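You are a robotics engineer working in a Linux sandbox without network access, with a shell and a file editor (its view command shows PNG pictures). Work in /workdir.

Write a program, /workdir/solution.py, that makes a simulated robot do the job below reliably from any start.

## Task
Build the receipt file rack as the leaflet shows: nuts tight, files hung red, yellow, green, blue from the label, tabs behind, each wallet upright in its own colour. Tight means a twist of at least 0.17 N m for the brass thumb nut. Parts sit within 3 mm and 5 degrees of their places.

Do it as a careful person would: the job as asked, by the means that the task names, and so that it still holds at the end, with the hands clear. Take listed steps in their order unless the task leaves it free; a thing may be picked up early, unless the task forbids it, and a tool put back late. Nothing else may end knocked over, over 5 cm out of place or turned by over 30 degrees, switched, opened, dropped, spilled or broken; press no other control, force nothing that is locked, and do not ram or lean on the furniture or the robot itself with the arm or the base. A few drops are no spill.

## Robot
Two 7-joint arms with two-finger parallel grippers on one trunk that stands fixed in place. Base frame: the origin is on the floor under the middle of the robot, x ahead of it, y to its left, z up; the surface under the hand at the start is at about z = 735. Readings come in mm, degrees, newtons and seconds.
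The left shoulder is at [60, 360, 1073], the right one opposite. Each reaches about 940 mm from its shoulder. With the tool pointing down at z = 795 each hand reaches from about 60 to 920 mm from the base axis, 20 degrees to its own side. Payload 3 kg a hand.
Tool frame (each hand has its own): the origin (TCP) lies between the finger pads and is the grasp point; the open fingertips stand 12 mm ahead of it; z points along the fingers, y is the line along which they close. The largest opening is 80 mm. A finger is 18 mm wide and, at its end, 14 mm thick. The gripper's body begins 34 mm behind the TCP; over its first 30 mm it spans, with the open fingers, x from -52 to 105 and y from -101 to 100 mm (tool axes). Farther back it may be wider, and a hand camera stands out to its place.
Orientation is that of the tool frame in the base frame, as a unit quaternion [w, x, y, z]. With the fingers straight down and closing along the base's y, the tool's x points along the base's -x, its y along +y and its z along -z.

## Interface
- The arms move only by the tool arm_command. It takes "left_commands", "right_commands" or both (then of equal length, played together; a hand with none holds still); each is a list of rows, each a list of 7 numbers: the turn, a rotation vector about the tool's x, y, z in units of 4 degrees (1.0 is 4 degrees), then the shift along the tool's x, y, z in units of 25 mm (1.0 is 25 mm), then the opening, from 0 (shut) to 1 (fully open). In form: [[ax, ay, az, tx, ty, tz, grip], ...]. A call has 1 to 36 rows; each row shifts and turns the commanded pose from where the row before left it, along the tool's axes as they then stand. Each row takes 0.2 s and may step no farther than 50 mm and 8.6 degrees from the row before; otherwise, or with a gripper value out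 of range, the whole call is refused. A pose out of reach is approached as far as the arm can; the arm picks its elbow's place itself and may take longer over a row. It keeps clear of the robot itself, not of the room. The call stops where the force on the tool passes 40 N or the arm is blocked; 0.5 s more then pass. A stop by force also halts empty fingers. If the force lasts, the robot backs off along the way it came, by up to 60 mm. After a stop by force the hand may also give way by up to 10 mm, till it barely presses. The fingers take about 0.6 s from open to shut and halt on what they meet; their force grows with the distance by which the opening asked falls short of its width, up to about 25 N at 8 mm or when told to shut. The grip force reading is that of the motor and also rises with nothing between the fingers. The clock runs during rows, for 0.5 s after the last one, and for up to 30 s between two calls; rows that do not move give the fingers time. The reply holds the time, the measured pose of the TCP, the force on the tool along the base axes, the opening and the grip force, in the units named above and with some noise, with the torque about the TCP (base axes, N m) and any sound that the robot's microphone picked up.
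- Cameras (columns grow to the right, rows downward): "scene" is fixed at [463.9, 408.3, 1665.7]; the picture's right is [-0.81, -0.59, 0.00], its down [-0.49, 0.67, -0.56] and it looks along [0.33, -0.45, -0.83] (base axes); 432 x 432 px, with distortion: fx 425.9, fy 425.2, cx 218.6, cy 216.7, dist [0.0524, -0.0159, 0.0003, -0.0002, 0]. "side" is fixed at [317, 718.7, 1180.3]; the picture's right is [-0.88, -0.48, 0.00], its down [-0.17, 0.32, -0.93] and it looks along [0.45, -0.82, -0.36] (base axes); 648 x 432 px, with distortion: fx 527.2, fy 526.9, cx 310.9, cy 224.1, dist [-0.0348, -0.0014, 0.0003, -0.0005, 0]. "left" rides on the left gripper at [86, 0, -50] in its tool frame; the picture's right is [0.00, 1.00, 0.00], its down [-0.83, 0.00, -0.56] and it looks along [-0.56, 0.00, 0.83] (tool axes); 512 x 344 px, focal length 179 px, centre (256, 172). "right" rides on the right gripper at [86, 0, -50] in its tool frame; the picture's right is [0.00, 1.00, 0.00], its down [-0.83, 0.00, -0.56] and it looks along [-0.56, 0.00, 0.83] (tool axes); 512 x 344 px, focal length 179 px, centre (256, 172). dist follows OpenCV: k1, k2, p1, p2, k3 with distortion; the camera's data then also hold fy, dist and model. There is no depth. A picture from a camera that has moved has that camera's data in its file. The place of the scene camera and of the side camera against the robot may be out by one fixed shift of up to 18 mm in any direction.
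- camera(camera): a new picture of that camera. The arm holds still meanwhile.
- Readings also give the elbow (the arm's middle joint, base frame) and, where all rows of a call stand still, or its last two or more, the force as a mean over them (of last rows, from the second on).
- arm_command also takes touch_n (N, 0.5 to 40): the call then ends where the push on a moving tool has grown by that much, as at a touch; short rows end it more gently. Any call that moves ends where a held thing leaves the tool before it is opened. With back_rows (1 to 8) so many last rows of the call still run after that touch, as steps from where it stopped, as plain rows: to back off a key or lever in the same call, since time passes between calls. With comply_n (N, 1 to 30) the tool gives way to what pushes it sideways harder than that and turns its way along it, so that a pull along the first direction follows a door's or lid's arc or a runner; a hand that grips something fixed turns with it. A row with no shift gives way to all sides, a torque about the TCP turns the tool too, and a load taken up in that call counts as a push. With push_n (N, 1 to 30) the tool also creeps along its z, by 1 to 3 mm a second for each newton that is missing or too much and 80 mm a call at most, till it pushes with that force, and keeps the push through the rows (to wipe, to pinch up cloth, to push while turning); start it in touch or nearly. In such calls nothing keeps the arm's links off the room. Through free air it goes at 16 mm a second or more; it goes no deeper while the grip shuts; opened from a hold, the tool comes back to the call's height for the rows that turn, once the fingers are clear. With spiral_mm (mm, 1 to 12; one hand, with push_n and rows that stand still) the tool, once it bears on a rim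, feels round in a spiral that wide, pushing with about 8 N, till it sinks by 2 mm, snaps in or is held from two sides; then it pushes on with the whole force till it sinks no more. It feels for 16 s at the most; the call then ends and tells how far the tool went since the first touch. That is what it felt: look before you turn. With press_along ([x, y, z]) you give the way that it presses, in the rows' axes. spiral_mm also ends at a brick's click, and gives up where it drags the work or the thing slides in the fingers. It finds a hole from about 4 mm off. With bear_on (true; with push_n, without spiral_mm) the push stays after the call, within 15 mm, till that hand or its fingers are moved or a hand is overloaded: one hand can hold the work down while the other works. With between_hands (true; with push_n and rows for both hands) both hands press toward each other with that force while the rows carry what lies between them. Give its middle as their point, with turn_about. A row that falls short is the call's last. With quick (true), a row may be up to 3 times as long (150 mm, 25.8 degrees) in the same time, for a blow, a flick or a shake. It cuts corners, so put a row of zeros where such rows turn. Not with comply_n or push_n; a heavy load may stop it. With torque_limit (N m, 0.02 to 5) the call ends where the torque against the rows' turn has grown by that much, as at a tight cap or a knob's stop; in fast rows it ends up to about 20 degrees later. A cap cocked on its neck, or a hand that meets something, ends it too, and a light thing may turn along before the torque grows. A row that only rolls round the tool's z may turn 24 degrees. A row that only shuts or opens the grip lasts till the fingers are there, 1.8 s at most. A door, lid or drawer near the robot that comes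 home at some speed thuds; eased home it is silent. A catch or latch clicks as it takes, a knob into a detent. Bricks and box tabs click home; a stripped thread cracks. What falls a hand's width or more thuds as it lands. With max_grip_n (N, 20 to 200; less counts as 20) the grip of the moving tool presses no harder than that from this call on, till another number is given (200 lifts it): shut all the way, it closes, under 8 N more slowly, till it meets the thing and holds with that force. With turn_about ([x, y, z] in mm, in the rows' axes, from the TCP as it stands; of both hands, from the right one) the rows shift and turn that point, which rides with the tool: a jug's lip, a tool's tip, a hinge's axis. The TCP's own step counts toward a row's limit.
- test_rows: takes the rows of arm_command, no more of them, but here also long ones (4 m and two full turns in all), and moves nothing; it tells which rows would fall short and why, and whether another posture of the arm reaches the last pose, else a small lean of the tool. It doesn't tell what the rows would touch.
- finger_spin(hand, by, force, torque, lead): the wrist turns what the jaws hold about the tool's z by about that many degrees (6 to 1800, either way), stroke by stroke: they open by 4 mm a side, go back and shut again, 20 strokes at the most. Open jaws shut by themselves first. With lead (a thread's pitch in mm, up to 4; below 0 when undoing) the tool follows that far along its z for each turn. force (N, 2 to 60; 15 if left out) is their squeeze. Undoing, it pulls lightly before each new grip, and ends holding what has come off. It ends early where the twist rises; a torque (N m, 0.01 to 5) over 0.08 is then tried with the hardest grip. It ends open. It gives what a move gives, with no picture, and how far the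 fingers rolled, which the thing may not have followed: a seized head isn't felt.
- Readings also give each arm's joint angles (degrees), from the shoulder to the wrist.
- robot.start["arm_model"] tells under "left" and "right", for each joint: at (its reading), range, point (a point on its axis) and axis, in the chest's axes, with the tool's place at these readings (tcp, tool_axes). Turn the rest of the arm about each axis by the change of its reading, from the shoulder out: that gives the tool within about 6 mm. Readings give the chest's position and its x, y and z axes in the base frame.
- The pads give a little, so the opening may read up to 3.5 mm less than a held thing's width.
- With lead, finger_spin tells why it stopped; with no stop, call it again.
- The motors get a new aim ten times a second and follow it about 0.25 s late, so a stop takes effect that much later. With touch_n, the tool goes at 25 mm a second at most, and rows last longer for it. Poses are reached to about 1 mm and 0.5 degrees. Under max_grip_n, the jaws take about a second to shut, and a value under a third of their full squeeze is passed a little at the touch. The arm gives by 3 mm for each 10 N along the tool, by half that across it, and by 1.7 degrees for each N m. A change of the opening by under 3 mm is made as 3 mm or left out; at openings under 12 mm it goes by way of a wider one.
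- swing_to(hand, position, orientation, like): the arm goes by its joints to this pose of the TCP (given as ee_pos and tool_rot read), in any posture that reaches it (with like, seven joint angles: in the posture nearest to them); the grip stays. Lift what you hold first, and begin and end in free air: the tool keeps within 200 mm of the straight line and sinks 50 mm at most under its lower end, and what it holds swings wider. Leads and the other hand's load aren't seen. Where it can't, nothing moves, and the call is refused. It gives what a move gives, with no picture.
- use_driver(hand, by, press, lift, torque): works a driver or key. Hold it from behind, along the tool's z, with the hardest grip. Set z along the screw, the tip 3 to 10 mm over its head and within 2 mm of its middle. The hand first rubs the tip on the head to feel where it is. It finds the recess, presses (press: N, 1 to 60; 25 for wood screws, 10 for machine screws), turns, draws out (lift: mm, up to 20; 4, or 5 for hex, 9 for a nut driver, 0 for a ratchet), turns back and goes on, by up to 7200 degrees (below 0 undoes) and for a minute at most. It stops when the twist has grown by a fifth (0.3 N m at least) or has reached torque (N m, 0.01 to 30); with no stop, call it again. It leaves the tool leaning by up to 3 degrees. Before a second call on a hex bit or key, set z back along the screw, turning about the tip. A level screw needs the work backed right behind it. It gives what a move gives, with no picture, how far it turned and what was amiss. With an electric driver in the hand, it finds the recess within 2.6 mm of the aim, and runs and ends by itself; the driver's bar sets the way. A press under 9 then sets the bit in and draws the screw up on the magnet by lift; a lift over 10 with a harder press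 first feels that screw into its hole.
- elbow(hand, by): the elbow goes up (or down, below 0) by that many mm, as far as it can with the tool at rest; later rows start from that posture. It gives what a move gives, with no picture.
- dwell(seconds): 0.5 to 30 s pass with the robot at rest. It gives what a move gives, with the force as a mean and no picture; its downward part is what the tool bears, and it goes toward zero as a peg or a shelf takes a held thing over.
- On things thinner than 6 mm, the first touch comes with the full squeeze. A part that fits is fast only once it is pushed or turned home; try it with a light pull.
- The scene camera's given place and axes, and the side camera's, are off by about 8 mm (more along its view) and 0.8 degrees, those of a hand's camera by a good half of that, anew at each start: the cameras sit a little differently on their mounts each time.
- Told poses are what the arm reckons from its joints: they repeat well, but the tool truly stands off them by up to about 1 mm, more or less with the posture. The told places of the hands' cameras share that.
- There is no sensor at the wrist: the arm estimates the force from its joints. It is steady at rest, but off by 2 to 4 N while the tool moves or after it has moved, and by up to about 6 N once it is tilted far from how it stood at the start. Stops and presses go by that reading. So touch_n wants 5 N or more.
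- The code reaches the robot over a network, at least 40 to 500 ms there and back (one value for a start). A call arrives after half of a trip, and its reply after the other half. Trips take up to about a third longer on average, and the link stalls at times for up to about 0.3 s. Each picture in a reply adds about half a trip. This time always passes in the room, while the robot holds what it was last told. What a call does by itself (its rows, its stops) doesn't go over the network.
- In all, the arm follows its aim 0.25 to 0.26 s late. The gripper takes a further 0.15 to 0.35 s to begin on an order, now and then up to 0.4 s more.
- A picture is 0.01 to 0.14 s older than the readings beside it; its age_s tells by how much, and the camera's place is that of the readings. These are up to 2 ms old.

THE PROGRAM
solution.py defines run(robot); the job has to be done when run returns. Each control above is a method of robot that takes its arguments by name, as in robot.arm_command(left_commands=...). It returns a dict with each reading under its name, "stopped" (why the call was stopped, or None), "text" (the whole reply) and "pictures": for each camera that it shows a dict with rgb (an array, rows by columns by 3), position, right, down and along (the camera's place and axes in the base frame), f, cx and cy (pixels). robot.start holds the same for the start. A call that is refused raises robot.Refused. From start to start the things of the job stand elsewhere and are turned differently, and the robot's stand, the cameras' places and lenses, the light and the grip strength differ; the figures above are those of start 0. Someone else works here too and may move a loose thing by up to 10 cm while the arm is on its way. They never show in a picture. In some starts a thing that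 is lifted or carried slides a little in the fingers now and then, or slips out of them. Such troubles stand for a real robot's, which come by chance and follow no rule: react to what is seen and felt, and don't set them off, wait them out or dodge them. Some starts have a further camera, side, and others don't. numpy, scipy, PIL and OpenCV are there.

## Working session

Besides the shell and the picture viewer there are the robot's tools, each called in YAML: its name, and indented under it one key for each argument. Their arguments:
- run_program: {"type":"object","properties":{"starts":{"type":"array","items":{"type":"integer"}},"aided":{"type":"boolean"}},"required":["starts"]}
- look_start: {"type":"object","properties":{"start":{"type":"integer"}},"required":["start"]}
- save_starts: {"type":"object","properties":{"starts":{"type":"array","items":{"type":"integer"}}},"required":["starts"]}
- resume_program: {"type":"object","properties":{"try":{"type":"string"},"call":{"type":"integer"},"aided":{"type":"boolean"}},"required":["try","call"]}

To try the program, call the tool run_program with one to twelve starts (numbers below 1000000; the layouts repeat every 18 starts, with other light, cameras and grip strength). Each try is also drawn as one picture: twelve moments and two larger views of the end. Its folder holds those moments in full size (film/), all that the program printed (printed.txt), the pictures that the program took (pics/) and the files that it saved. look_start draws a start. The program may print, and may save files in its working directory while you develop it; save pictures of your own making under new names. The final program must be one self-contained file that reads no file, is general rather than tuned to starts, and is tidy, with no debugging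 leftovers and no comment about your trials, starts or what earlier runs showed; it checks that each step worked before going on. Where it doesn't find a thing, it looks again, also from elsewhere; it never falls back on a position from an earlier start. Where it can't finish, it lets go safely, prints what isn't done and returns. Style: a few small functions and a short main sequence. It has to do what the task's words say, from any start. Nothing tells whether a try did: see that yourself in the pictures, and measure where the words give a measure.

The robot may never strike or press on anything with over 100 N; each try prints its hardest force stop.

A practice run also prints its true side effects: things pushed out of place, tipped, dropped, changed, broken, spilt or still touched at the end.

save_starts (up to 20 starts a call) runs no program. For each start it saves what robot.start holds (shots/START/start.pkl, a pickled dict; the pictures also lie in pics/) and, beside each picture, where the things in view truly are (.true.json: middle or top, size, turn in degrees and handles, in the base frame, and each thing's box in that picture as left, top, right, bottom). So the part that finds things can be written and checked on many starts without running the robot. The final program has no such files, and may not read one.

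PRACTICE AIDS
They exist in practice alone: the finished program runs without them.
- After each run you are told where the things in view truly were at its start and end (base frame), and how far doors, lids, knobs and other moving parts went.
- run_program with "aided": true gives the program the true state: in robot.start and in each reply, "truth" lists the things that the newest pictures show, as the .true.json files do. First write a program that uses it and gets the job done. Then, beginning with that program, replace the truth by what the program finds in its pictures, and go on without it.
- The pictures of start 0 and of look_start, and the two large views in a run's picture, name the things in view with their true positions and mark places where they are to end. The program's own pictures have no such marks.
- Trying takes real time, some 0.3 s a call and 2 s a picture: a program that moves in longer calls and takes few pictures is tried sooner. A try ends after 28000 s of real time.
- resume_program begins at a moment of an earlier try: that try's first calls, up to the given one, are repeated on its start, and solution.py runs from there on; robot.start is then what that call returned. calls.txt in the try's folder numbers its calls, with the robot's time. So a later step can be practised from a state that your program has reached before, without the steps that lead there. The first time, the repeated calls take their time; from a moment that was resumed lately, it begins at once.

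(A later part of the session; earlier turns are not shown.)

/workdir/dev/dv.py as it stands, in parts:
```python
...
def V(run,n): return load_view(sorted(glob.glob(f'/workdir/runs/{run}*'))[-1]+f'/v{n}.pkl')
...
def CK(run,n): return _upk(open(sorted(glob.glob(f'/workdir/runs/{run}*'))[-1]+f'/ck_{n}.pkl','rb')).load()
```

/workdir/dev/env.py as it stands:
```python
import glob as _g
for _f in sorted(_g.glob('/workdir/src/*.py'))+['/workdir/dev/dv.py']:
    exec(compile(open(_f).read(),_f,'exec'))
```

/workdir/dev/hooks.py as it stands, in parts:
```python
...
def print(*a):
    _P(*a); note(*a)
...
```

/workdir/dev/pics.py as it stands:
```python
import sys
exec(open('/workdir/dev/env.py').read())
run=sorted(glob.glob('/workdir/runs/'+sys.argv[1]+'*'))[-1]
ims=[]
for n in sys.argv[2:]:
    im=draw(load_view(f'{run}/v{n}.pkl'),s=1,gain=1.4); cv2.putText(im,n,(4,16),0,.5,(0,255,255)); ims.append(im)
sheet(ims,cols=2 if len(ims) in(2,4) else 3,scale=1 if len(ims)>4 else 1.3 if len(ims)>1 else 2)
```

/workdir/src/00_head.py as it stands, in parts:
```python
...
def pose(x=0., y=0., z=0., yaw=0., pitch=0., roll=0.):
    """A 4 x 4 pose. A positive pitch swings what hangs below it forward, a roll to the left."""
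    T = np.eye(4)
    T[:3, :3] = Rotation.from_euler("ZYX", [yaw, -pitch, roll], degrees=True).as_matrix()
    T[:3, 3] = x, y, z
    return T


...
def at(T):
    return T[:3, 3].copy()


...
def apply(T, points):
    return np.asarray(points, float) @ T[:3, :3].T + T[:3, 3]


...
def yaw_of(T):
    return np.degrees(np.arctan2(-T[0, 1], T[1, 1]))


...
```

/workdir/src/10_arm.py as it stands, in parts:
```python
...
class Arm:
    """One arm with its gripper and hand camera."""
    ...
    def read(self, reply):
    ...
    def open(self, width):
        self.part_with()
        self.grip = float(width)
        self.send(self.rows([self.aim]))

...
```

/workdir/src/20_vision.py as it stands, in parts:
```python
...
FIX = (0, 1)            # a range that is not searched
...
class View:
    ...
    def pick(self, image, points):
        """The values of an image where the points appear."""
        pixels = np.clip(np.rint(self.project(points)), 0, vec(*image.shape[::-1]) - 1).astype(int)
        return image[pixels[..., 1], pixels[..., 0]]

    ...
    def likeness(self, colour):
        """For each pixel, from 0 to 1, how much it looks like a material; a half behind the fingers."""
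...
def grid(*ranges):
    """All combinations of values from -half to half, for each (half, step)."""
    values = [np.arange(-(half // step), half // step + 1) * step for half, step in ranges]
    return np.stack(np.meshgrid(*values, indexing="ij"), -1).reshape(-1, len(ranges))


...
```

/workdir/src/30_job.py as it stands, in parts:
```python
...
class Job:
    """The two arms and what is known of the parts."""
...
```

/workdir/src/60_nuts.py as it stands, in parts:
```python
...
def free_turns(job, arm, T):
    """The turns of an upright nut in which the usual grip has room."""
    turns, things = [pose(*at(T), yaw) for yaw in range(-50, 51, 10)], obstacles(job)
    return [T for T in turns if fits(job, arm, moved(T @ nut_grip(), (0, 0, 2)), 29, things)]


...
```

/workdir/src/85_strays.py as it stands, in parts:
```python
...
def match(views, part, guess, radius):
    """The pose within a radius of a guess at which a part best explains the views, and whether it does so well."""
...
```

View /workdir/v/a.png

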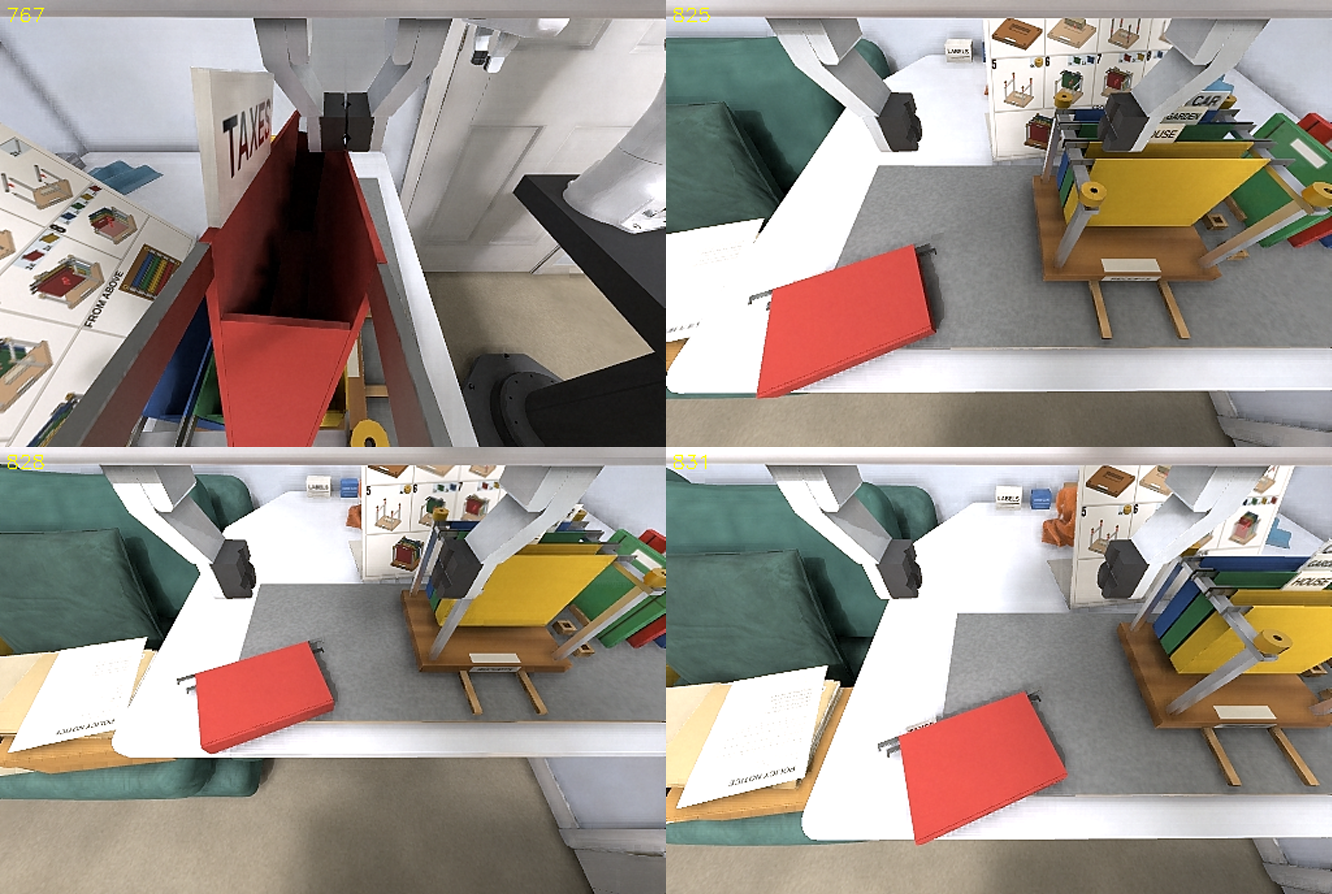

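```bash
cd /workdir; grep "checkpoint 17" -A200 runs/072_start134/log.txt | grep -v "where\|REPORT\|TRUTH\|swing\|test " | sed 's/  */ /g' | cut -c1-170 | head -80
```

```text
[881] == checkpoint 17 call 881 t 1662.6
[884] base 884 [773.21 61.8 765.95 -0.53] 1.0
[888] locate red file 888 [796.11 337.88 869. 0.05] 0.89 0.78
[891] l 9 touch_n=5 at [780.5 324.3 861.71] err [-0.58 0.48 0.73] [ 0. -0.3 0.2] f [0.1 2. 1.9] t [-0.04 0.14 0.1 ] w 12.9 
[897] sight red file 897 [-0.55 0.51 -1.17 -0.02 -2.24 -3.38] 0.74
[899] l 15 touch_n=5 at [ 706.6 76.4 1033.21] err [-1.23 -0.18 46.45] [-0.1 -0. -0. ] f [1.4 1.5 0.6] t [0.06 0.24 0. ] w 1.5 row 7 (left hand): TOUCH; the commanded pose
[900] l 10 touch_n=5 at [ 706.7 76.4 1032.81] err [-1.14 -0.14 46.12] [ 0.2 -0.1 -0.1] f [-0.2 1.1 1.8] t [ 0.28 -0.06 -0.07] w 1.5 row 3 (left hand): TOUCH; the commande
[903] sight red file 903 [-0.3 0.34 0.03 -0.03 0.09 0.12] 0.77
[905] l 15 touch_n=5 at [ 706.2 76.3 1033.01] err [-1.26 0.04 46.24] [-0.1 -0.2 -0.1] f [ 1.4 3.2 -0.9] t [-0.12 0.22 -0.05] w 1.5 row 7 (left hand): TOUCH; the commanded
[906] l 10 touch_n=5 at [ 706.3 76.6 1032.51] err [-1.13 0.35 45.8 ] [ 0.3 -0.5 0.1] f [1.5 1.2 1.2] t [0.08 0.2 0. ] w 1.7 row 3 (left hand): TOUCH; the commanded pose n
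[908] the red file: the red file meets something on its way down
[912] l 27 touch_n=5 at [597.6 341.6 863.11] err [ 0.48 -1.05 10.35] [0.2 0.3 0. ] f [-0.5 2.1 2. ] t [ 0.05 -0.1 -0.02] w 1.5 row 25 (left hand): TOUCH; the commanded po
[913] l 6 touch_n=5 at [597.5 341.4 862.91] err [ 0.45 -1.24 10.15] [0.2 0.2 0.2] f [0. 1.1 1.4] t [0.36 0.11 0.01] w 1.5 row 3 (left hand): TOUCH; the commanded pose now
[928] match red file [922, 925, 928] [622.83 332.6 804.54 -69.53 -0.08 0.63] 0.97 0.97 0.83
[928] flips [-1393.41 -573.07 482.2 -525.47]
[928] hunted red file [622.22 332.28 867.03 -69.53 -0.08 0.63] 0.64
[931] base 931 [773.14 61.78 765.95 -0.44] 1.0
[934] file yellow file 934 [-16.1 1.09 149.01 -90.18 0. 0.14] 0.95 0.75 1.0
[938] locate red file 938 [622.21 331.68 869. -68.34] 0.95 0.7
[941] l 9 touch_n=5 at [604.6 340.5 861.01] err [ 0.94 0.08 -0.01] [ 0. -0.2 0. ] f [-0.6 3.1 1.2] t [-0.08 -0.12 0.03] w 12.9 
[947] sight red file 947 [-1.64 0.79 -0.15 0. -1.79 -3.39] 0.74
[949] l 15 touch_n=5 at [ 708.1 74.7 1031.91] err [ 0.64 -0.72 46.11] [ 0.5 0.2 -0. ] f [1.8 2. 1.9] t [0.15 0.16 0.17] w 1.5 row 7 (left hand): TOUCH; the commanded pose
[950] l 10 touch_n=5 at [ 708.1 74.8 1031.51] err [ 0.59 -0.61 45.65] [ 0.7 0.2 -0.1] f [2. 1.9 3.7] t [0.07 0.19 0.17] w 1.7 row 3 (left hand): TOUCH; the commanded pose
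[953] sight red file 953 [ 0.09 -0.09 -0.37 -0.02 -0.07 0.04] 0.79
[956] l 15 touch_n=5 at [ 708.6 76.1 1032.51] err [ 1.04 0.62 46.38] [-0.1 -0.1 -0.2] f [ 1.4 2.2 -1.4] t [ 0.12 0.23 -0.03] w 1.5 row 7 (left hand): TOUCH; the commanded
[957] l 10 touch_n=5 at [ 708.4 75.9 1032.21] err [ 0.84 0.45 46.06] [ 0. -0.2 -0.2] f [-1.8 1.7 1.7] t [ 0.13 -0.17 -0.08] w 1.5 row 2 (left hand): TOUCH; the commanded 
[959] the red file: the red file meets something on its way down
[963] l 27 touch_n=5 at [596.8 341.2 862.51] err [-0.68 -0.81 10.28] [0.2 0.2 0.1] f [1. 0.6 4.1] t [ 0.21 0.16 -0.07] w 1.5 row 23 (left hand): TOUCH; the commanded pose
[964] l 6 touch_n=5 at [596.9 341.3 862.21] err [-0.6 -0.76 9.94] [0.3 0.2 0.2] f [-0.6 1.2 1.7] t [ 0.04 0.03 -0.08] w 1.5 row 3 (left hand): TOUCH; the commanded pose n
[979] match red file [973, 976, 979] [621.94 334.18 804.7 -69.35 0.13 0.71] 0.97 0.97 0.78
[979] flips [-1361.66 -566.82 481.98 -517.53]
[979] hunted red file [621.17 334.04 867.2 -69.35 0.13 0.71] 0.72
[982] base 982 [773.16 62.16 765.94 -0.49] 1.0
[985] file yellow file 985 [-16.02 0.96 149.01 -90.13 0. 0.14] 0.95 0.76 1.2
[989] locate red file 989 [621.71 333.53 869. -68.32] 0.95 0.7
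[992] l 9 touch_n=5 at [602.5 341.5 861.21] err [-0.64 -0.82 0.26] [-0.3 -0.1 -0. ] f [ 1.4 -0.5 1.3] t [0.28 0.3 0.06] w 12.9 
[998] sight red file 998 [-1.69 0.61 -0.49 0.08 -2.1 -3.31] 0.74
[1000] l 15 touch_n=5 at [ 707.2 74.8 1032.41] err [-0.49 -0.99 46.31] [ 0.1 -0. -0.1] f [0. 0.4 1.1] t [ 0.19 -0.06 0.02] w 1.5 row 7 (left hand): TOUCH; the commanded p
[1001] l 10 touch_n=5 at [ 707.3 75.8 1032.51] err [-0.38 0.02 46.41] [ 0. -0.1 -0. ] f [ 1. 0.2 -0.1] t [ 0.14 -0.01 0.03] w 1.5 row 2 (left hand): TOUCH; the commanded 
[1004] sight red file 1004 [ 0.16 0.18 0.03 -0.07 -0.06 -0. ] 0.73
[1006] l 15 touch_n=5 at [ 706.9 75.7 1032.41] err [-0.56 -0.15 46.34] [-0.1 -0.1 -0. ] f [1.1 1.5 1.6] t [-0.01 -0.06 0.05] w 1.5 row 7 (left hand): TOUCH; the commanded
[1007] l 10 touch_n=5 at [ 706.9 75.5 1031.91] err [-0.57 -0.41 45.81] [ 0. -0.1 -0. ] f [1.1 1.6 1.7] t [ 0.04 -0.03 0.03] w 1.7 row 3 (left hand): TOUCH; the commanded 
[1009] the red file: the red file meets something on its way down
[1013] l 27 touch_n=5 at [597.3 341.7 862.01] err [-0.14 -0.3 9.84] [0.3 0.3 0. ] f [-0.3 2.5 1.3] t [-0.13 0.09 0.16] w 1.7 row 26 (left hand): TOUCH; the commanded pose
[1014] l 5 touch_n=5 at [597.2 341.4 861.61] err [-0.18 -0.64 9.45] [ 0.6 0.3 -0. ] f [-0.9 2.4 0.4] t [-0.07 -0.14 0.03] w 1.7 row 3 (left hand): TOUCH; the commanded po
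[1029] match red file [1023, 1026, 1029] [622.9 334.63 805.81 -69.77 0.01 0.51] 0.96 0.93 0.85
[1029] flips [-1289.09 -497.66 380.02 -461.17]
[1029] hunted red file [622.38 334.45 868.31 -69.77 0.01 0.51] 0.51
[1032] base 1032 [773.5 62.04 765.94 -0.49] 1.0
[1035] file yellow file 1035 [-16.29 1.56 149.01 -90.28 0. 0.15] 0.95 0.76 1.01
[1039] locate red file 1039 [622.76 333.77 869. -68.74] 0.95 0.75
[1042] l 9 touch_n=5 at [604.4 343.8 861.21] err [0.11 1.09 0.22] [-0.2 -0.1 0.4] f [1.1 2.7 2.3] t [0.01 0.18 0.01] w 12.8 
[1048] sight red file 1048 [-0.31 0.22 -0.39 -0.01 -2.14 -3.4 ] 0.69
[1051] l 15 touch_n=5 at [ 708.2 77.4 1032.11] err [-0.2 0.45 46.1 ] [ 0.3 -0.2 -0.1] f [0.3 0.9 3.7] t [ 0.18 0.1 -0.03] w 1.5 row 7 (left hand): TOUCH; the commanded po
[1052] l 10 touch_n=5 at [ 708.3 77.4 1031.81] err [-0.16 0.41 45.81] [ 0.2 -0.2 -0.1] f [-0.1 1. 3.2] t [0.19 0.05 0.04] w 1.7 row 3 (left hand): TOUCH; the commanded po
[1055] sight red file 1055 [ 0.21 0.68 -0.05 0.05 -0.13 0.05] 0.76
[1057] l 15 touch_n=5 at [ 708. 78. 1032.01] err [ 0.28 0.84 46. ] [ 0.3 -0.2 -0.1] f [-0.8 1.3 0.7] t [ 0.2 -0.1 0.01] w 1.5 row 7 (left hand): TOUCH; the commanded pose
[1058] l 10 touch_n=5 at [ 707.8 78.1 1032.11] err [ 0.07 0.95 46.11] [ 0. -0.1 -0. ] f [-0.3 1.6 0.6] t [ 0.18 -0.04 0.07] w 1.7 row 2 (left hand): TOUCH; the commanded 
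[1060] the red file: the red file meets something on its way down
[1064] l 27 touch_n=5 at [598.2 342.9 862.31] err [ 1.31 -0.4 10.25] [ 0.2 0.3 -0.1] f [0.1 1.3 1.4] t [0.05 0. 0.09] w 1.5 row 25 (left hand): TOUCH; the commanded pose 
[1065] l 6 touch_n=5 at [597.9 342.8 862.11] err [ 1.06 -0.55 10.06] [ 0.2 0.4 -0.3] f [0.9 1.6 3.2] t [ 0.15 0.1 -0.05] w 1.7 row 3 (left hand): TOUCH; the commanded pos
[1080] match red file [1074, 1077, 1080] [623.7 333.63 804.78 -70.06 0.02 0.68] 0.97 0.97 0.79
[1080] flips [-1399.62 -599.01 494.71 -478.26]
[1080] hunted red file [623. 333.39 867.28 -70.06 0.02 0.68] 0.68
[1083] base 1083 [773.13 61.77 765.94 -0.53] 1.0
[1086] file yellow file 1086 [-16.02 2.02 149.01 -90.28 0. 0.21] 0.95 0.76 1.26
[1090] locate red file 1090 [624.33 333.62 869. -70. ] 0.95 0.68
[1093] l 9 touch_n=5 at [606.2 343. 861.41] err [0.13 0.06 0.38] [-0.1 0.2 0.2] f [-1.5 2.2 2.3] t [-0.05 -0.08 -0.03] w 12.8 
[1099] sight red file 1099 [-0.25 0.81 -0.42 0.02 -0.04 0.16] 0.7
[1102] l 15 touch_n=5 at [ 706.7 77. 1042.61] err [-0.23 -0.18 55.22] [-0.2 0.2 0.2] f [ 0.7 2.2 -0.3] t [-0.07 0.17 0.11] w 1.5 row 5 (left hand): TOUCH; the commanded p
[1103] l 12 touch_n=5 at [705.8 77. 987.91] err [-1.17 -0.11 0.54] [-0.2 0.2 0.2] f [ 0.3 0.7 -0.5] t [ 0.1 0.1 -0.02] w 1.5 
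[1104] l 14 touch_n=5 at [706.1 76.6 918.11] err [-0.8 -0.57 0.73] [-0.3 0.2 0.2] f [0.9 1.3 1.7] t [-0.1 0.2 -0.05] w 1.5 
[1107] l 8 touch_n=5 at [707.4 77. 907.11] err [ 0.44 -0.16 5.72] [-0.1 -0.1 -0.2] f [1.3 1.5 1.6] t [0.08 0.34 0. ] w 1.7 row 8 (left hand): TOUCH; the commanded pose no
[1107] hang [-51.1 -0.16 148.79 -90.18 0.1 0.14]
[1112] file red file 1112 [-52.39 0.29 149.01 -90.17 -0. 0.17] 0.95 0.71 1.18
[1114] l 3 touch_n=8 at [691.1 62.2 913.61] err [-0.01 -0.02 -0.36] [ 0.1 0.4 -0.3] f [-0.6 0.5 1.5] t [ 0.11 -0.01 -0.15] w 79.7 
[1118] file red file 1118 [-52.09 -0.02 149.01 -90.15 -0. 0.12] 0.95 0.68 1.07
[1120] l 3 touch_n=8 at [692.2 62.2 914.31] err [-0.02 -0.31 0.33] [-0.1 0.1 -0.4] f [-1.2 1.8 1.1] t [-0.02 -0.01 -0.27] w 79.7 
[1124] file red file 1124 [-51.63 -0.04 149.01 -90.16 -0. 0.16] 0.95 0.65 1.38
[1125] == checkpoint 18 call 1125 t 2033.2
```

```bash
cd /workdir; for s in 134 138 141; do echo "## $s"; grep -B4 -A7 "nut: the" runs/072_start$s/log.txt | grep -v "where\|REPORT\|swing\|test \|twist" | sed 's/  */ /g' | cut -c1-170 ; done
```

```text
## 134
[365] base 365 [773.01 61.87 765.98 -0.35] 1.0
[369] locate nut 369 [623.59 358.73 758. -0.01] 0.98 0.89
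[372] locate nut 372 [624. 358.77 758. -0.02] 0.85 0.82
[374] l 5 touch_n=5 at [624.6 358.9 759.21] err [ 0.64 0.12 -1.29] [-0.3 0.3 -0.5] f [-1.7 2.9 -1.5] t [-0.26 -0.11 -0.28] w 29.6 
[375] the near left nut: the grip closed to 0.0 mm on a part of 22 mm
[376] TRUTH []
[389] match nut [383, 386, 389] [630.53 429.71 753.08 -3.41 0.13 0.23] 1.0 1.0 0.74
[398] match nut [392, 395, 398, 383, 386, 389] [630.48 429.77 752.84 -21.1 0.34 0.06] 0.99 0.99 0.86
--
[472] locate nut 472 [630.24 255.21 758. -0.02] 0.98 0.7
[475] locate nut 475 [630.98 255.49 758. -0.01] 1.0 0.86
[477] l 5 touch_n=5 at [630.5 255.2 772.61] err [-0.49 -0.27 12.06] [-0. 0.3 0.1] f [-0.8 2.5 1.9] t [ 0.16 -0.02 0.02] w 29.2 row 4 (left hand): TOUCH; the commanded pos
[478] l 3 touch_n=5 at [630.5 255.1 772.61] err [-0.5 -0.38 12.12] [-0.1 0.3 0.2] f [-0.9 3.6 1.5] t [ 0.05 -0.02 0. ] w 29.1 row 2 (left hand): TOUCH; the commanded pose
[478] the far right nut: the fingers came down on the nut
[479] TRUTH []
[492] match nut [486, 489, 492] [630.18 255.77 753.9 -16.72 -0.03 -0.01] 1.0 1.0 0.71
[501] match nut [495, 498, 501, 486, 489, 492] [630.24 255.7 753.21 -62.93 0.09 0.6 ] 0.99 0.99 0.83
--
[508] locate nut 508 [630.71 255.51 758. 0.01] 1.0 0.86
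[511] locate nut 511 [630.39 255.8 758. 0. ] 1.0 0.95
[513] l 5 touch_n=5 at [630.5 255. 772.81] err [ 0.12 -0.87 12.29] [-0.3 0.2 0.3] f [-1.8 0.2 0.6] t [ 0.14 -0.31 0.19] w 29.4 row 4 (left hand): TOUCH; the commanded pos
[514] l 3 touch_n=5 at [630.5 254.9 772.81] err [ 0.07 -0.91 12.35] [-0.3 0.2 0.3] f [-4.2 1.5 0.1] t [ 0. -0.47 0.11] w 29.2 row 2 (left hand): TOUCH; the commanded pose
[514] the far right nut: the fingers came down on the nut
[515] TRUTH []
[528] match nut [522, 525, 528] [630.23 255.89 754.06 -37.23 0.02 0.66] 0.99 0.99 0.67
[537] match nut [531, 534, 537, 522, 525, 528] [630.34 255.82 753.2 -34.21 0.5 -0.31] 0.99 0.99 0.83
## 138
[484] locate nut 484 [610.18 -35.87 759.75 -0. ] 1.0 0.86
[487] locate nut 487 [608.03 -35.99 759.75 -0. ] 1.0 0.95
[489] r 5 touch_n=5 at [606.85 -35.63 765.86] err [-1.17 0.37 3.67] [-0.1 0.1 -0.2] f [ 0.8 -0.3 1.9] t [ 0.34 0.08 -0.1 ] w 30.1 row 5 (right hand): TOUCH; the commanded
[490] r 1 touch_n=5 at [607.35 -36.13 765.86] err [-0.71 -0.14 3.62] [-0. 0. -0.4] f [-1. -1.2 0.9] t [ 0.2 -0.04 -0.03] w 30.1 row 1 (right hand): TOUCH; the commanded p
[490] the far right nut: the fingers came down on the nut
[491] TRUTH []
[504] match nut [498, 501, 504] [631.13 -60.67 754.91 9.41 0.04 2.17] 1.0 0.97 0.69
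[513] match nut [507, 510, 513, 498, 501, 504] [630.55 -60.84 753.73 -0.82 0.69 -0.1 ] 1.0 0.95 0.81
## 141
[365] base 365 [772.7 12.19 765.94 0.17] 1.0
[369] locate nut 369 [615.4 211.31 758. -0.41] 0.99 0.75
[372] locate nut 372 [616.26 211.47 758. -0.51] 1.0 0.89
[374] l 5 touch_n=5 at [617.3 212. 761.36] err [1.06 0.53 0.85] [-0. -0.2 -0.2] f [-0.7 -1.1 0.7] t [0.07 0.03 0.2 ] w 29.4 
[375] the near left nut: the grip closed to 0.0 mm on a part of 22 mm
[376] TRUTH []
[389] match nut [383, 386, 389] [630.96 321.33 752.5 2.93 0.14 0.06] 1.0 1.0 0.77
[398] match nut [392, 395, 398, 383, 386, 389] [630.77 321.32 752.72 -1.47 0.04 -0.26] 0.99 0.99 0.88
```

```bash
cd /workdir; python3 - <<'E'
import glob,re,numpy as np
rows={}
for f in sorted(glob.glob('runs/06[5-9]*/log.txt')+glob.glob('runs/07*/log.txt')):
    for l in open(f):
        m=re.match(r'\[\d+\] sight (\w+ file|\w+ wallet|nut|rail|weight) (\d+) \[(.*)\] ([\d.]+)',l)
        if m: rows.setdefault(m[1],[]).append((f.split('/')[1],int(m[2]),np.array(m[3].split(),float),float(m[4])))
for k,v in rows.items():
    a=np.array([x[2] for x in v]); print(k,len(v),'med',np.median(a,0).round(2),'q5/95 roll',np.quantile(a[:,5],[.05,.95]).round(2),'share',np.quantile([x[3] for x in v],[.05,.5]).round(2))
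    if 'file' in k or 'wallet' in k:
        for x in v:
            if abs(x[2][5])>1.2 or x[3]<.6 or abs(x[2][2])>7: print('    ',x)
E
python3 dev/pics.py 072_start134 897 1099 475 511
```

```text
green file 34 med [-0.15  0.04 -0.48  0.06 -0.02  0.06] q5/95 roll [-1.74  1.32] share [0.69 0.83]
     ('068_start114', 834, array([  2.01,   0.53, -13.06,  -0.  ,  -0.03,   0.09]), 0.9)
     ('068_start121', 794, array([-0.06, -1.61, -4.28, -0.05, -0.22, -2.86]), 1.0)
     ('069_start122', 726, array([ 0.43,  0.43,  0.09,  0.04, -0.8 ,  1.3 ]), 0.78)
     ('069_start128', 1120, array([-1.01, -0.3 , -0.8 ,  0.08, -1.65,  1.8 ]), 0.78)
     ('069_start129', 729, array([-1.3 ,  0.04, -0.18,  0.37, -0.35,  0.08]), 0.56)
     ('072_start136', 674, array([ -3.95,   0.03, -14.12,   0.24,   0.75,   0.5 ]), 0.69)
     ('072_start138', 791, array([-0.33,  0.76,  0.24,  0.14, -0.69,  1.25]), 0.8)
     ('072_start140', 730, array([ 0.05,  0.95, -0.58,  0.34, -0.14,  1.35]), 0.71)
     ('072_start143', 761, array([-1.23, -0.81, -4.04, -0.18,  0.12, -3.68]), 0.69)
yellow file 34 med [ 0.05 -0.24 -0.66  0.12 -0.17  0.12] q5/95 roll [-1.17  1.58] share [0.68 0.82]
     ('068_start123', 725, array([ 1.02,  0.48,  1.86,  0.76, -1.15,  2.77]), 0.66)
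     ('069_start122', 765, array([ 0.83,  0.72,  0.61,  0.37, -1.16,  1.49]), 0.75)
     ('069_start128', 1161, array([-0.11,  0.3 , -0.8 ,  0.5 , -1.29,  1.74]), 0.76)
     ('072_start138', 863, array([-0.63, -1.74, -2.6 , -0.15,  1.09, -2.47]), 0.72)
red file 48 med [-0.31  0.68 -0.23  0.06 -0.11 -0.23] q5/95 roll [-3.36  0.82] share [0.55 0.74]
     ('068_start113', 817, array([-2.97,  0.91, -0.91,  0.07, -0.83, -1.68]), 0.8)
     ('068_start115', 792, array([ -4.88,   1.48, -12.62,   0.71,  -2.91,  -0.69]), 0.54)
     ('068_start115', 888, array([-0.3 ,  0.93,  1.23,  0.23, -0.77, -1.31]), 0.65)
     ('069_start128', 1201, array([-2.360e+00, -2.000e-01, -1.421e+01,  1.000e-02,  1.100e-01,
       -3.100e-01]), 0.6)
     ('072_start134', 897, array([-0.55,  0.51, -1.17, -0.02, -2.24, -3.38]), 0.74)
     ('072_start134', 947, array([-1.64,  0.79, -0.15,  0.  , -1.79, -3.39]), 0.74)
     ('072_start134', 998, array([-1.69,  0.61, -0.49,  0.08, -2.1 , -3.31]), 0.74)
     ('072_start134', 1048, array([-0.31,  0.22, -0.39, -0.01, -2.14, -3.4 ]), 0.69)
     ('072_start138', 902, array([-1.65,  0.58, -0.59,  0.26,  0.92,  2.29]), 0.57)
     ('072_start142', 767, array([ 0.9 , -0.11, -4.88, -0.04,  6.16,  0.85]), 0.27)
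     ('072_start143', 842, array([-0.95,  1.97, -1.34,  0.6 ,  0.08,  1.95]), 0.51)
green wallet 34 med [ 0.46 -0.15  0.26  0.    0.11  0.15] q5/95 roll [-0.02  0.33] share [0.75 0.86]
     ('068_start115', 1089, array([-1.710e+00,  2.000e-02, -2.049e+01, -0.000e+00, -6.200e-01,
       -1.100e-01]), 0.78)
red wallet 32 med [ 0.55 -0.24 -0.39  0.   -0.    0.08] q5/95 roll [-0.08  0.3 ] share [0.77 0.87]
     ('068_start118', 913, array([ 4.440e+00, -2.600e-01, -2.681e+01,  2.000e-02, -7.000e+00,
       -3.000e-02]), 0.89)
     ('072_start141', 889, array([-5.400e-01, -7.000e-01, -1.773e+01,  1.000e-02, -3.040e+00,
        4.000e-02]), 0.81)
blue wallet 34 med [ 0.3  -0.26 -0.12  0.01 -0.03  0.28] q5/95 roll [0.06 0.44] share [0.8 0.9]
     ('068_start114', 1059, array([ -2.08,   0.3 , -22.31,  -0.  ,  -1.55,   0.56]), 0.8)
yellow wallet 34 med [ 0.06 -0.1   0.44  0.    0.21  0.15] q5/95 roll [-0.15  0.34] share [0.74 0.87]
     ('069_start131', 1194, array([ 3.070e+00, -2.500e-01, -2.609e+01,  1.000e-02, -4.250e+00,
       -1.000e-01]), 0.7)
weight 36 med [ 0.25 -0.31  0.11 -0.05  0.12  0.06] q5/95 roll [-0.67  0.68] share [0.81 0.87]
rail 70 med [0.16 0.18 0.08 0.01 0.05 0.  ] q5/95 roll [-0.23  0.16] share [0.78 0.89]
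nut 138 med [0.   0.06 0.11 0.   0.   0.02] q5/95 roll [-0.26  0.32] share [0.61 0.77]
blue file 33 med [ 0.   -0.12 -0.16  0.06 -0.11 -0.01] q5/95 roll [-0.84  1.16] share [0.73 0.85]
     ('068_start113', 692, array([ 0.19, -1.14, -2.46,  0.21,  0.45,  1.68]), 1.06)
     ('068_start121', 759, array([-0.06, -1.18, -3.42, -0.11, -0.14, -2.95]), 1.0)
     ('072_start141', 717, array([-2.880e+00,  3.700e-01, -1.517e+01,  1.200e-01, -1.000e-02,
        3.900e-01]), 0.85)
```

View /workdir/v/a.png

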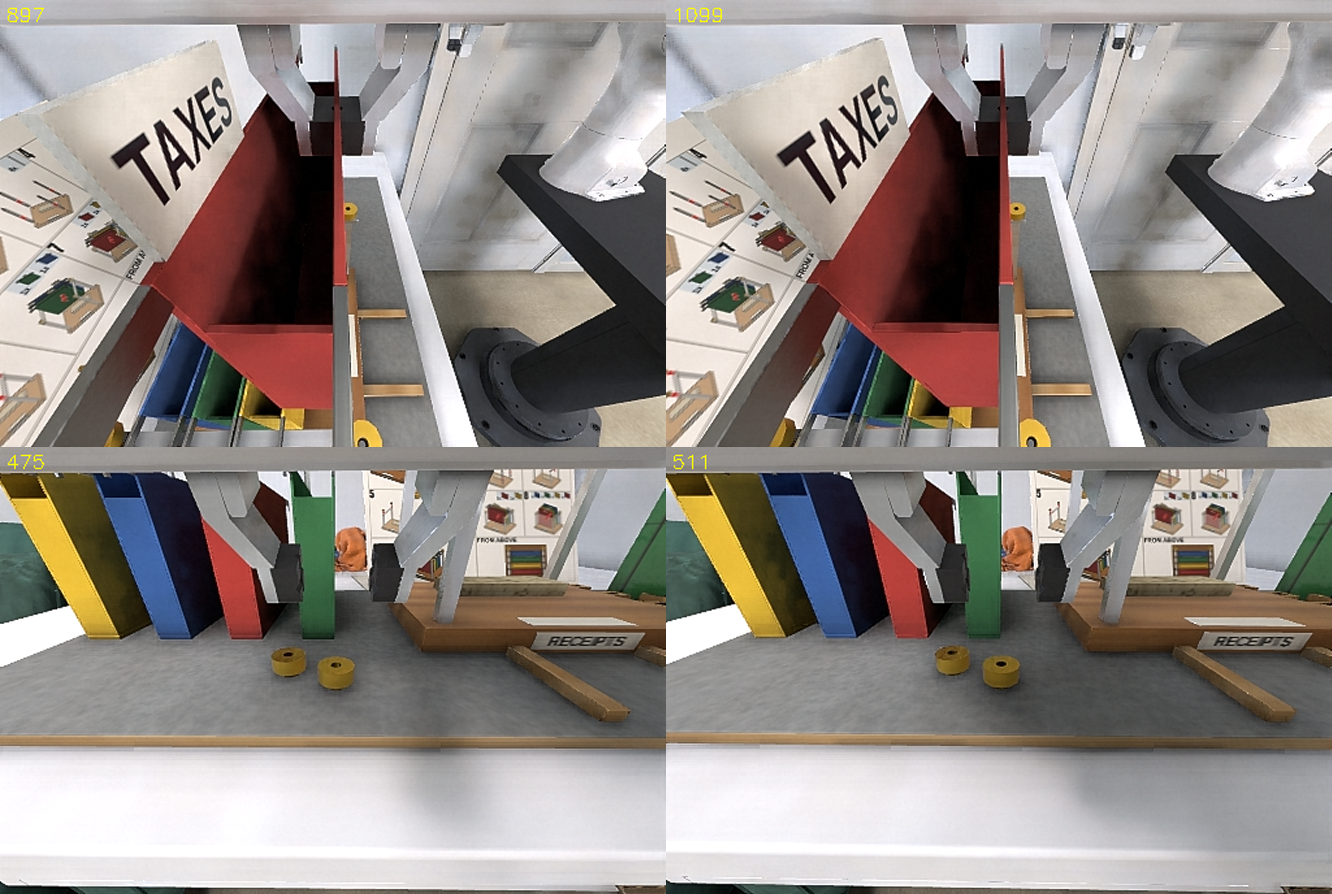

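```bash
cd /workdir; sed -n '/^\[515\]/,/^\[560\]/p' runs/072_start134/log.txt | grep -v "where\|REPORT\|swing\|test \|twist" | sed 's/  */ /g' | cut -c1-150 | head -14; cat dev/dv.py | head -70; ls dev
```

```text
[515] TRUTH []
[528] match nut [522, 525, 528] [630.23 255.89 754.06 -37.23 0.02 0.66] 0.99 0.99 0.67
[537] match nut [531, 534, 537, 522, 525, 528] [630.34 255.82 753.2 -34.21 0.5 -0.31] 0.99 0.99 0.83
[537] flips [0.45 0.45 3.95 3.95]
[537] hunted nut [630.32 255.87 758.45 -4.21 0.27 -0.52] 0.59
[540] base 540 [773. 61.96 765.96 -0.36] 1.0
[544] locate nut 544 [647.13 290.38 758. 0.19] 0.98 0.8
[547] locate nut 547 [647.24 290.32 758. 0.2 ] 1.0 0.93
[549] l 4 touch_n=5 at [646.8 291.9 759.31] err [-0.48 1.62 -1.17] [ 0.5 0.2 -0. ] f [0. 1.1 1.4] t [0.05 0.2 0.02] w 29.1 
[553] l 5 touch_n=5.0 at [611. 65.6 759.51] err [0.56 1.04 2.02] [ 0.6 0.1 -0.1] f [-2.1 0.6 0.4] t [0.2 0. 0.04] w 21.4 row 5 (left hand): TOUCH; the
[560] locate nut 560 [611.22 66.29 757.01 0.02] 0.99 0.82
# dev helpers (appended after the src files)
import pickle, os, sys, glob
np.set_printoptions(precision=2,suppress=True,linewidth=200)
def load_view(f,mount=np.zeros(6)):
    d=pickle.load(open(f,'rb'))
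    if 'view' in d:
        v=View.__new__(View); v.__dict__.update(d['view']); v.rgb=v.rgb.astype(np.float32); v.blocks=[]; return v
    T=np.eye(4); T[:3,:3]=d['R']; T[:3,3]=d['p']
    return View(d['pic'],mount,np.ones(3),T,80.)
def draw(v,E=None,s=3,box=None,gain=1.3,E2=None):
    im=cv2.resize(np.clip(v.rgb[...,::-1]*gain,0,255).astype(np.uint8),None,fx=s,fy=s,interpolation=cv2.INTER_CUBIC)
    for F,col in ((E,(0,255,255)),(E2,(255,0,255))):
        if F is None: continue
        u=v.project(F[:,:3]); ok=v.shows(F[:,:3])
        for p,o in zip(u,ok):
            if np.abs(p).max()<2000: cv2.circle(im,tuple(int(round(c*16)) for c in (p+.5)*s-.5),16,col if o else (0,0,255),-1,cv2.LINE_AA,4)
    if box is not None:
        u=v.project(E[:,:3])
        lo=(np.clip(u.min(0)-box,0,None).astype(int)*s).astype(int); hi=((u.max(0)+box).astype(int)*s).astype(int)
        im=im[lo[1]:hi[1],lo[0]:hi[0]]
    return np.ascontiguousarray(im[::-1,::-1])
def sheet(ims,out='/workdir/v/a.png',cols=2,scale=1):
    ims=[cv2.resize(i,None,fx=scale,fy=scale,interpolation=cv2.INTER_AREA if scale<1 else cv2.INTER_CUBIC) for i in ims if i.size]
    h=max(i.shape[0] for i in ims); w=max(i.shape[1] for i in ims)
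    W=np.zeros((h*((len(ims)+cols-1)//cols),w*min(cols,len(ims)),3),np.uint8)
    for i,im in enumerate(ims): W[h*(i//cols):h*(i//cols)+im.shape[0],w*(i%cols):w*(i%cols)+im.shape[1]]=im
    cv2.imwrite(out,W)
def six(T):
    a=Rotation.from_matrix(T[:3,:3]).as_euler('ZYX',degrees=True)
    return np.r_[at(T),a[0],-a[1],a[2]]
def note(*a): print(*[np.round(x,2) if isinstance(x,(float,np.floating,np.ndarray)) else x for x in a])
def V(run,n): return load_view(sorted(glob.glob(f'/workdir/runs/{run}*'))[-1]+f'/v{n}.pkl')
class _pk(pickle.Pickler):
    def persistent_id(s,o): return o.name if isinstance(o,Part) else None
class _upk(pickle.Unpickler):
    def persistent_load(s,n):
        L=[p for g in list(globals().values()) for p in (g.values() if isinstance(g,dict) else g if isinstance(g,list) else [g]) if isinstance(p,Part)]
        return [p for p in L if p.name==n][0]
def CK(run,n): return _upk(open(sorted(glob.glob(f'/workdir/runs/{run}*'))[-1]+f'/ck_{n}.pkl','rb')).load()
base0.py
build.sh
cases.py
cfg.py
dv.py
elb.py
env.py
fake.py
geo.py
hooks.py
log.sh
mode.txt
pics.py
s.sh
show.py
src_042
sub.py
sum.sh
t.py
t2.py
t_cal.py
t_geo.py
t_hunt.py
t_loc.py
t_post.py
t_sight.py
t_stock.py
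vis0.py
zoom.py
```

```bash
cd /workdir; grep "^47[5-8] \|^51[1-4] \|^54[7-9] " runs/072_start134/elbow.txt | cut -c1-70; cat > /tmp/t1.py <<'E'
exec(open('/workdir/dev/env.py').read())
v=V('072_start134',475); st=CK('072_start134',12)
job=Job.__new__(Job); job.__dict__.update(st['job']); 
a=Arm.__new__(Arm); a.__dict__.update(st['arms']['left']); a.job=job
T=pose(630.98,255.49,758); brass=v.likeness('brass')
free=[round(yaw_of(t)) for t in free_turns(job,a,T)]
for yaw in range(-50,51,10):
    t=pose(*at(T),yaw); tips=apply(t,np.vstack([grid((10,2),(7,2),FIX)+y*Y for y in (-23,23)]))
    print(yaw, yaw in free, v.pick(brass,tips).mean().round(3))
E
python3 /tmp/t1.py
```

```text
476 l [631. 256. 781. -30.  25.  -0.] elbow [ 309.  366. 1284.] j [ -9
477 l [630. 255. 773. -30.  25.  -0.] elbow [ 315.  369. 1277.] j [-10
478 l [630. 255. 773. -30.  25.  -0.] elbow [ 315.  369. 1277.] j [-10
512 l [630. 256. 781. -30.  25.  -0.] elbow [ 313.  399. 1276.] j [-13
513 l [630. 255. 773. -30.  25.  -0.] elbow [ 317.  394. 1271.] j [-11
514 l [630. 255. 773. -30.  25.  -0.] elbow [ 317.  394. 1271.] j [-11
548 l [647. 292. 780.  10.  25.   0.] elbow [ 299.  278. 1280.] j [ 25
549 l [647. 292. 759.  10.  25.   1.] elbow [ 310.  273. 1265.] j [ 25
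-50 False 0.121
-40 False 0.153
-30 True 0.206
-20 True 0.284
-10 True 0.352
0 True 0.369
10 True 0.343
20 True 0.259
30 False 0.184
40 False 0.136
50 False 0.097
```

```bash
cd /workdir; cat > /tmp/t1.py <<'E'
exec(open('/workdir/dev/env.py').read())
for n,T in ((475,pose(630.98,255.49,758)),(511,pose(630.39,255.8,758)),(547,pose(647.24,290.32,758)),(372,pose(624,358.77,758))):
    v=V('072_start134',n); brass=v.likeness('brass'); out=[]
    for yaw in range(-50,51,10):
        t=pose(*at(T),yaw); tips=apply(t,np.vstack([grid((10,2),(7,2),FIX)+y*Y for y in (-23,23)]))
        out.append((v.pick(brass,tips).mean(), (v.pick(brass,tips)*v.pick(brass,tips-10*Z)).mean()))
    print(n); print(np.array(out).T)
E
python3 /tmp/t1.py; cat dev/t_sight.py | head -30
```

```text
475
[[0.12 0.15 0.21 0.28 0.35 0.37 0.34 0.26 0.18 0.14 0.1 ]
 [0.06 0.1  0.13 0.15 0.11 0.08 0.04 0.   0.   0.   0.  ]]
511
[[0.12 0.14 0.19 0.26 0.33 0.35 0.29 0.23 0.17 0.11 0.08]
 [0.04 0.08 0.11 0.12 0.09 0.05 0.02 0.   0.   0.   0.  ]]
547
[[0.09 0.06 0.05 0.04 0.05 0.02 0.   0.   0.   0.02 0.06]
 [0.02 0.04 0.04 0.04 0.05 0.02 0.   0.   0.   0.   0.  ]]
372
[[0.05 0.01 0.   0.   0.   0.   0.   0.   0.   0.02 0.07]
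 [0.   0.   0.   0.   0.   0.   0.   0.   0.   0.   0.  ]]
import sys,re
exec(open('/workdir/dev/env.py').read())
name=sys.argv[1]; rows=[]
def note(*a): out.append(a)
for d in sorted(sum((glob.glob(f'/workdir/runs/{r}*') for r in sys.argv[2:]),[])):
    L=open(d+'/log.txt').read().split('\n'); prev=-99
    for i,l in enumerate(L):
        m=re.match(r'\[\d+\] sight (.*?) (\d+) \[(.*)\] (.*)',l)
        if not m or name not in m[1]: continue
        n=int(m[2]); again=n-prev<13 and name in('post','rail','weight'); prev=n
        if again: continue
        v=load_view(f'{d}/v{n}.pkl')
        c=m[1].split()[0]
        part,grip={'post':(POST,POST_GRIP),'rail':(RAIL,RAIL_GRIP),'nut':(NUT,nut_grip()),'weight':(WEIGHT,WEIGHT_GRIP)}.get(name) or ((FILES[c],hand(-15,-14 if c=='red' else 14,-3,0,10)) if name=='file' else (WALLETS[c],WALLET_GRIP))
        class A: pass
        arm=A(); arm.look=lambda:v; arm.part=part; v.blocks=[]; arm.tool=v.tool; arm.load=inv(grip); out=[]
        try: sight(arm,arm)
        except Trouble: pass
        new=out[0][3]; old=vec(*m[3].split()); tz=np.nan
        for l2,l3 in zip(L[i:i+12],L[i+1:i+13]):
            if ' rest ' in l3:
                tz={'post':891,'rail':908}[name]-float(re.search(r'at \[(.*?)\]',l2)[1].split()[2]); break
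        rows.append(np.r_[new,out[0][4],new[2]-tz,old[2]-tz])
        if np.abs(new-old).max()>1.5 or np.abs(new).max()>2.5 or out[0][4]<.65: print(d[-11:],n,m[1],'new',new.round(1),round(out[0][4],2),'old',old.round(1),m[4],'z true',round(tz,1))
rows=np.array(rows); print(len(rows),'median',np.nanmedian(rows,0),'mad',np.nanmedian(np.abs(rows-np.nanmedian(rows,0)),0)*1.5)
```

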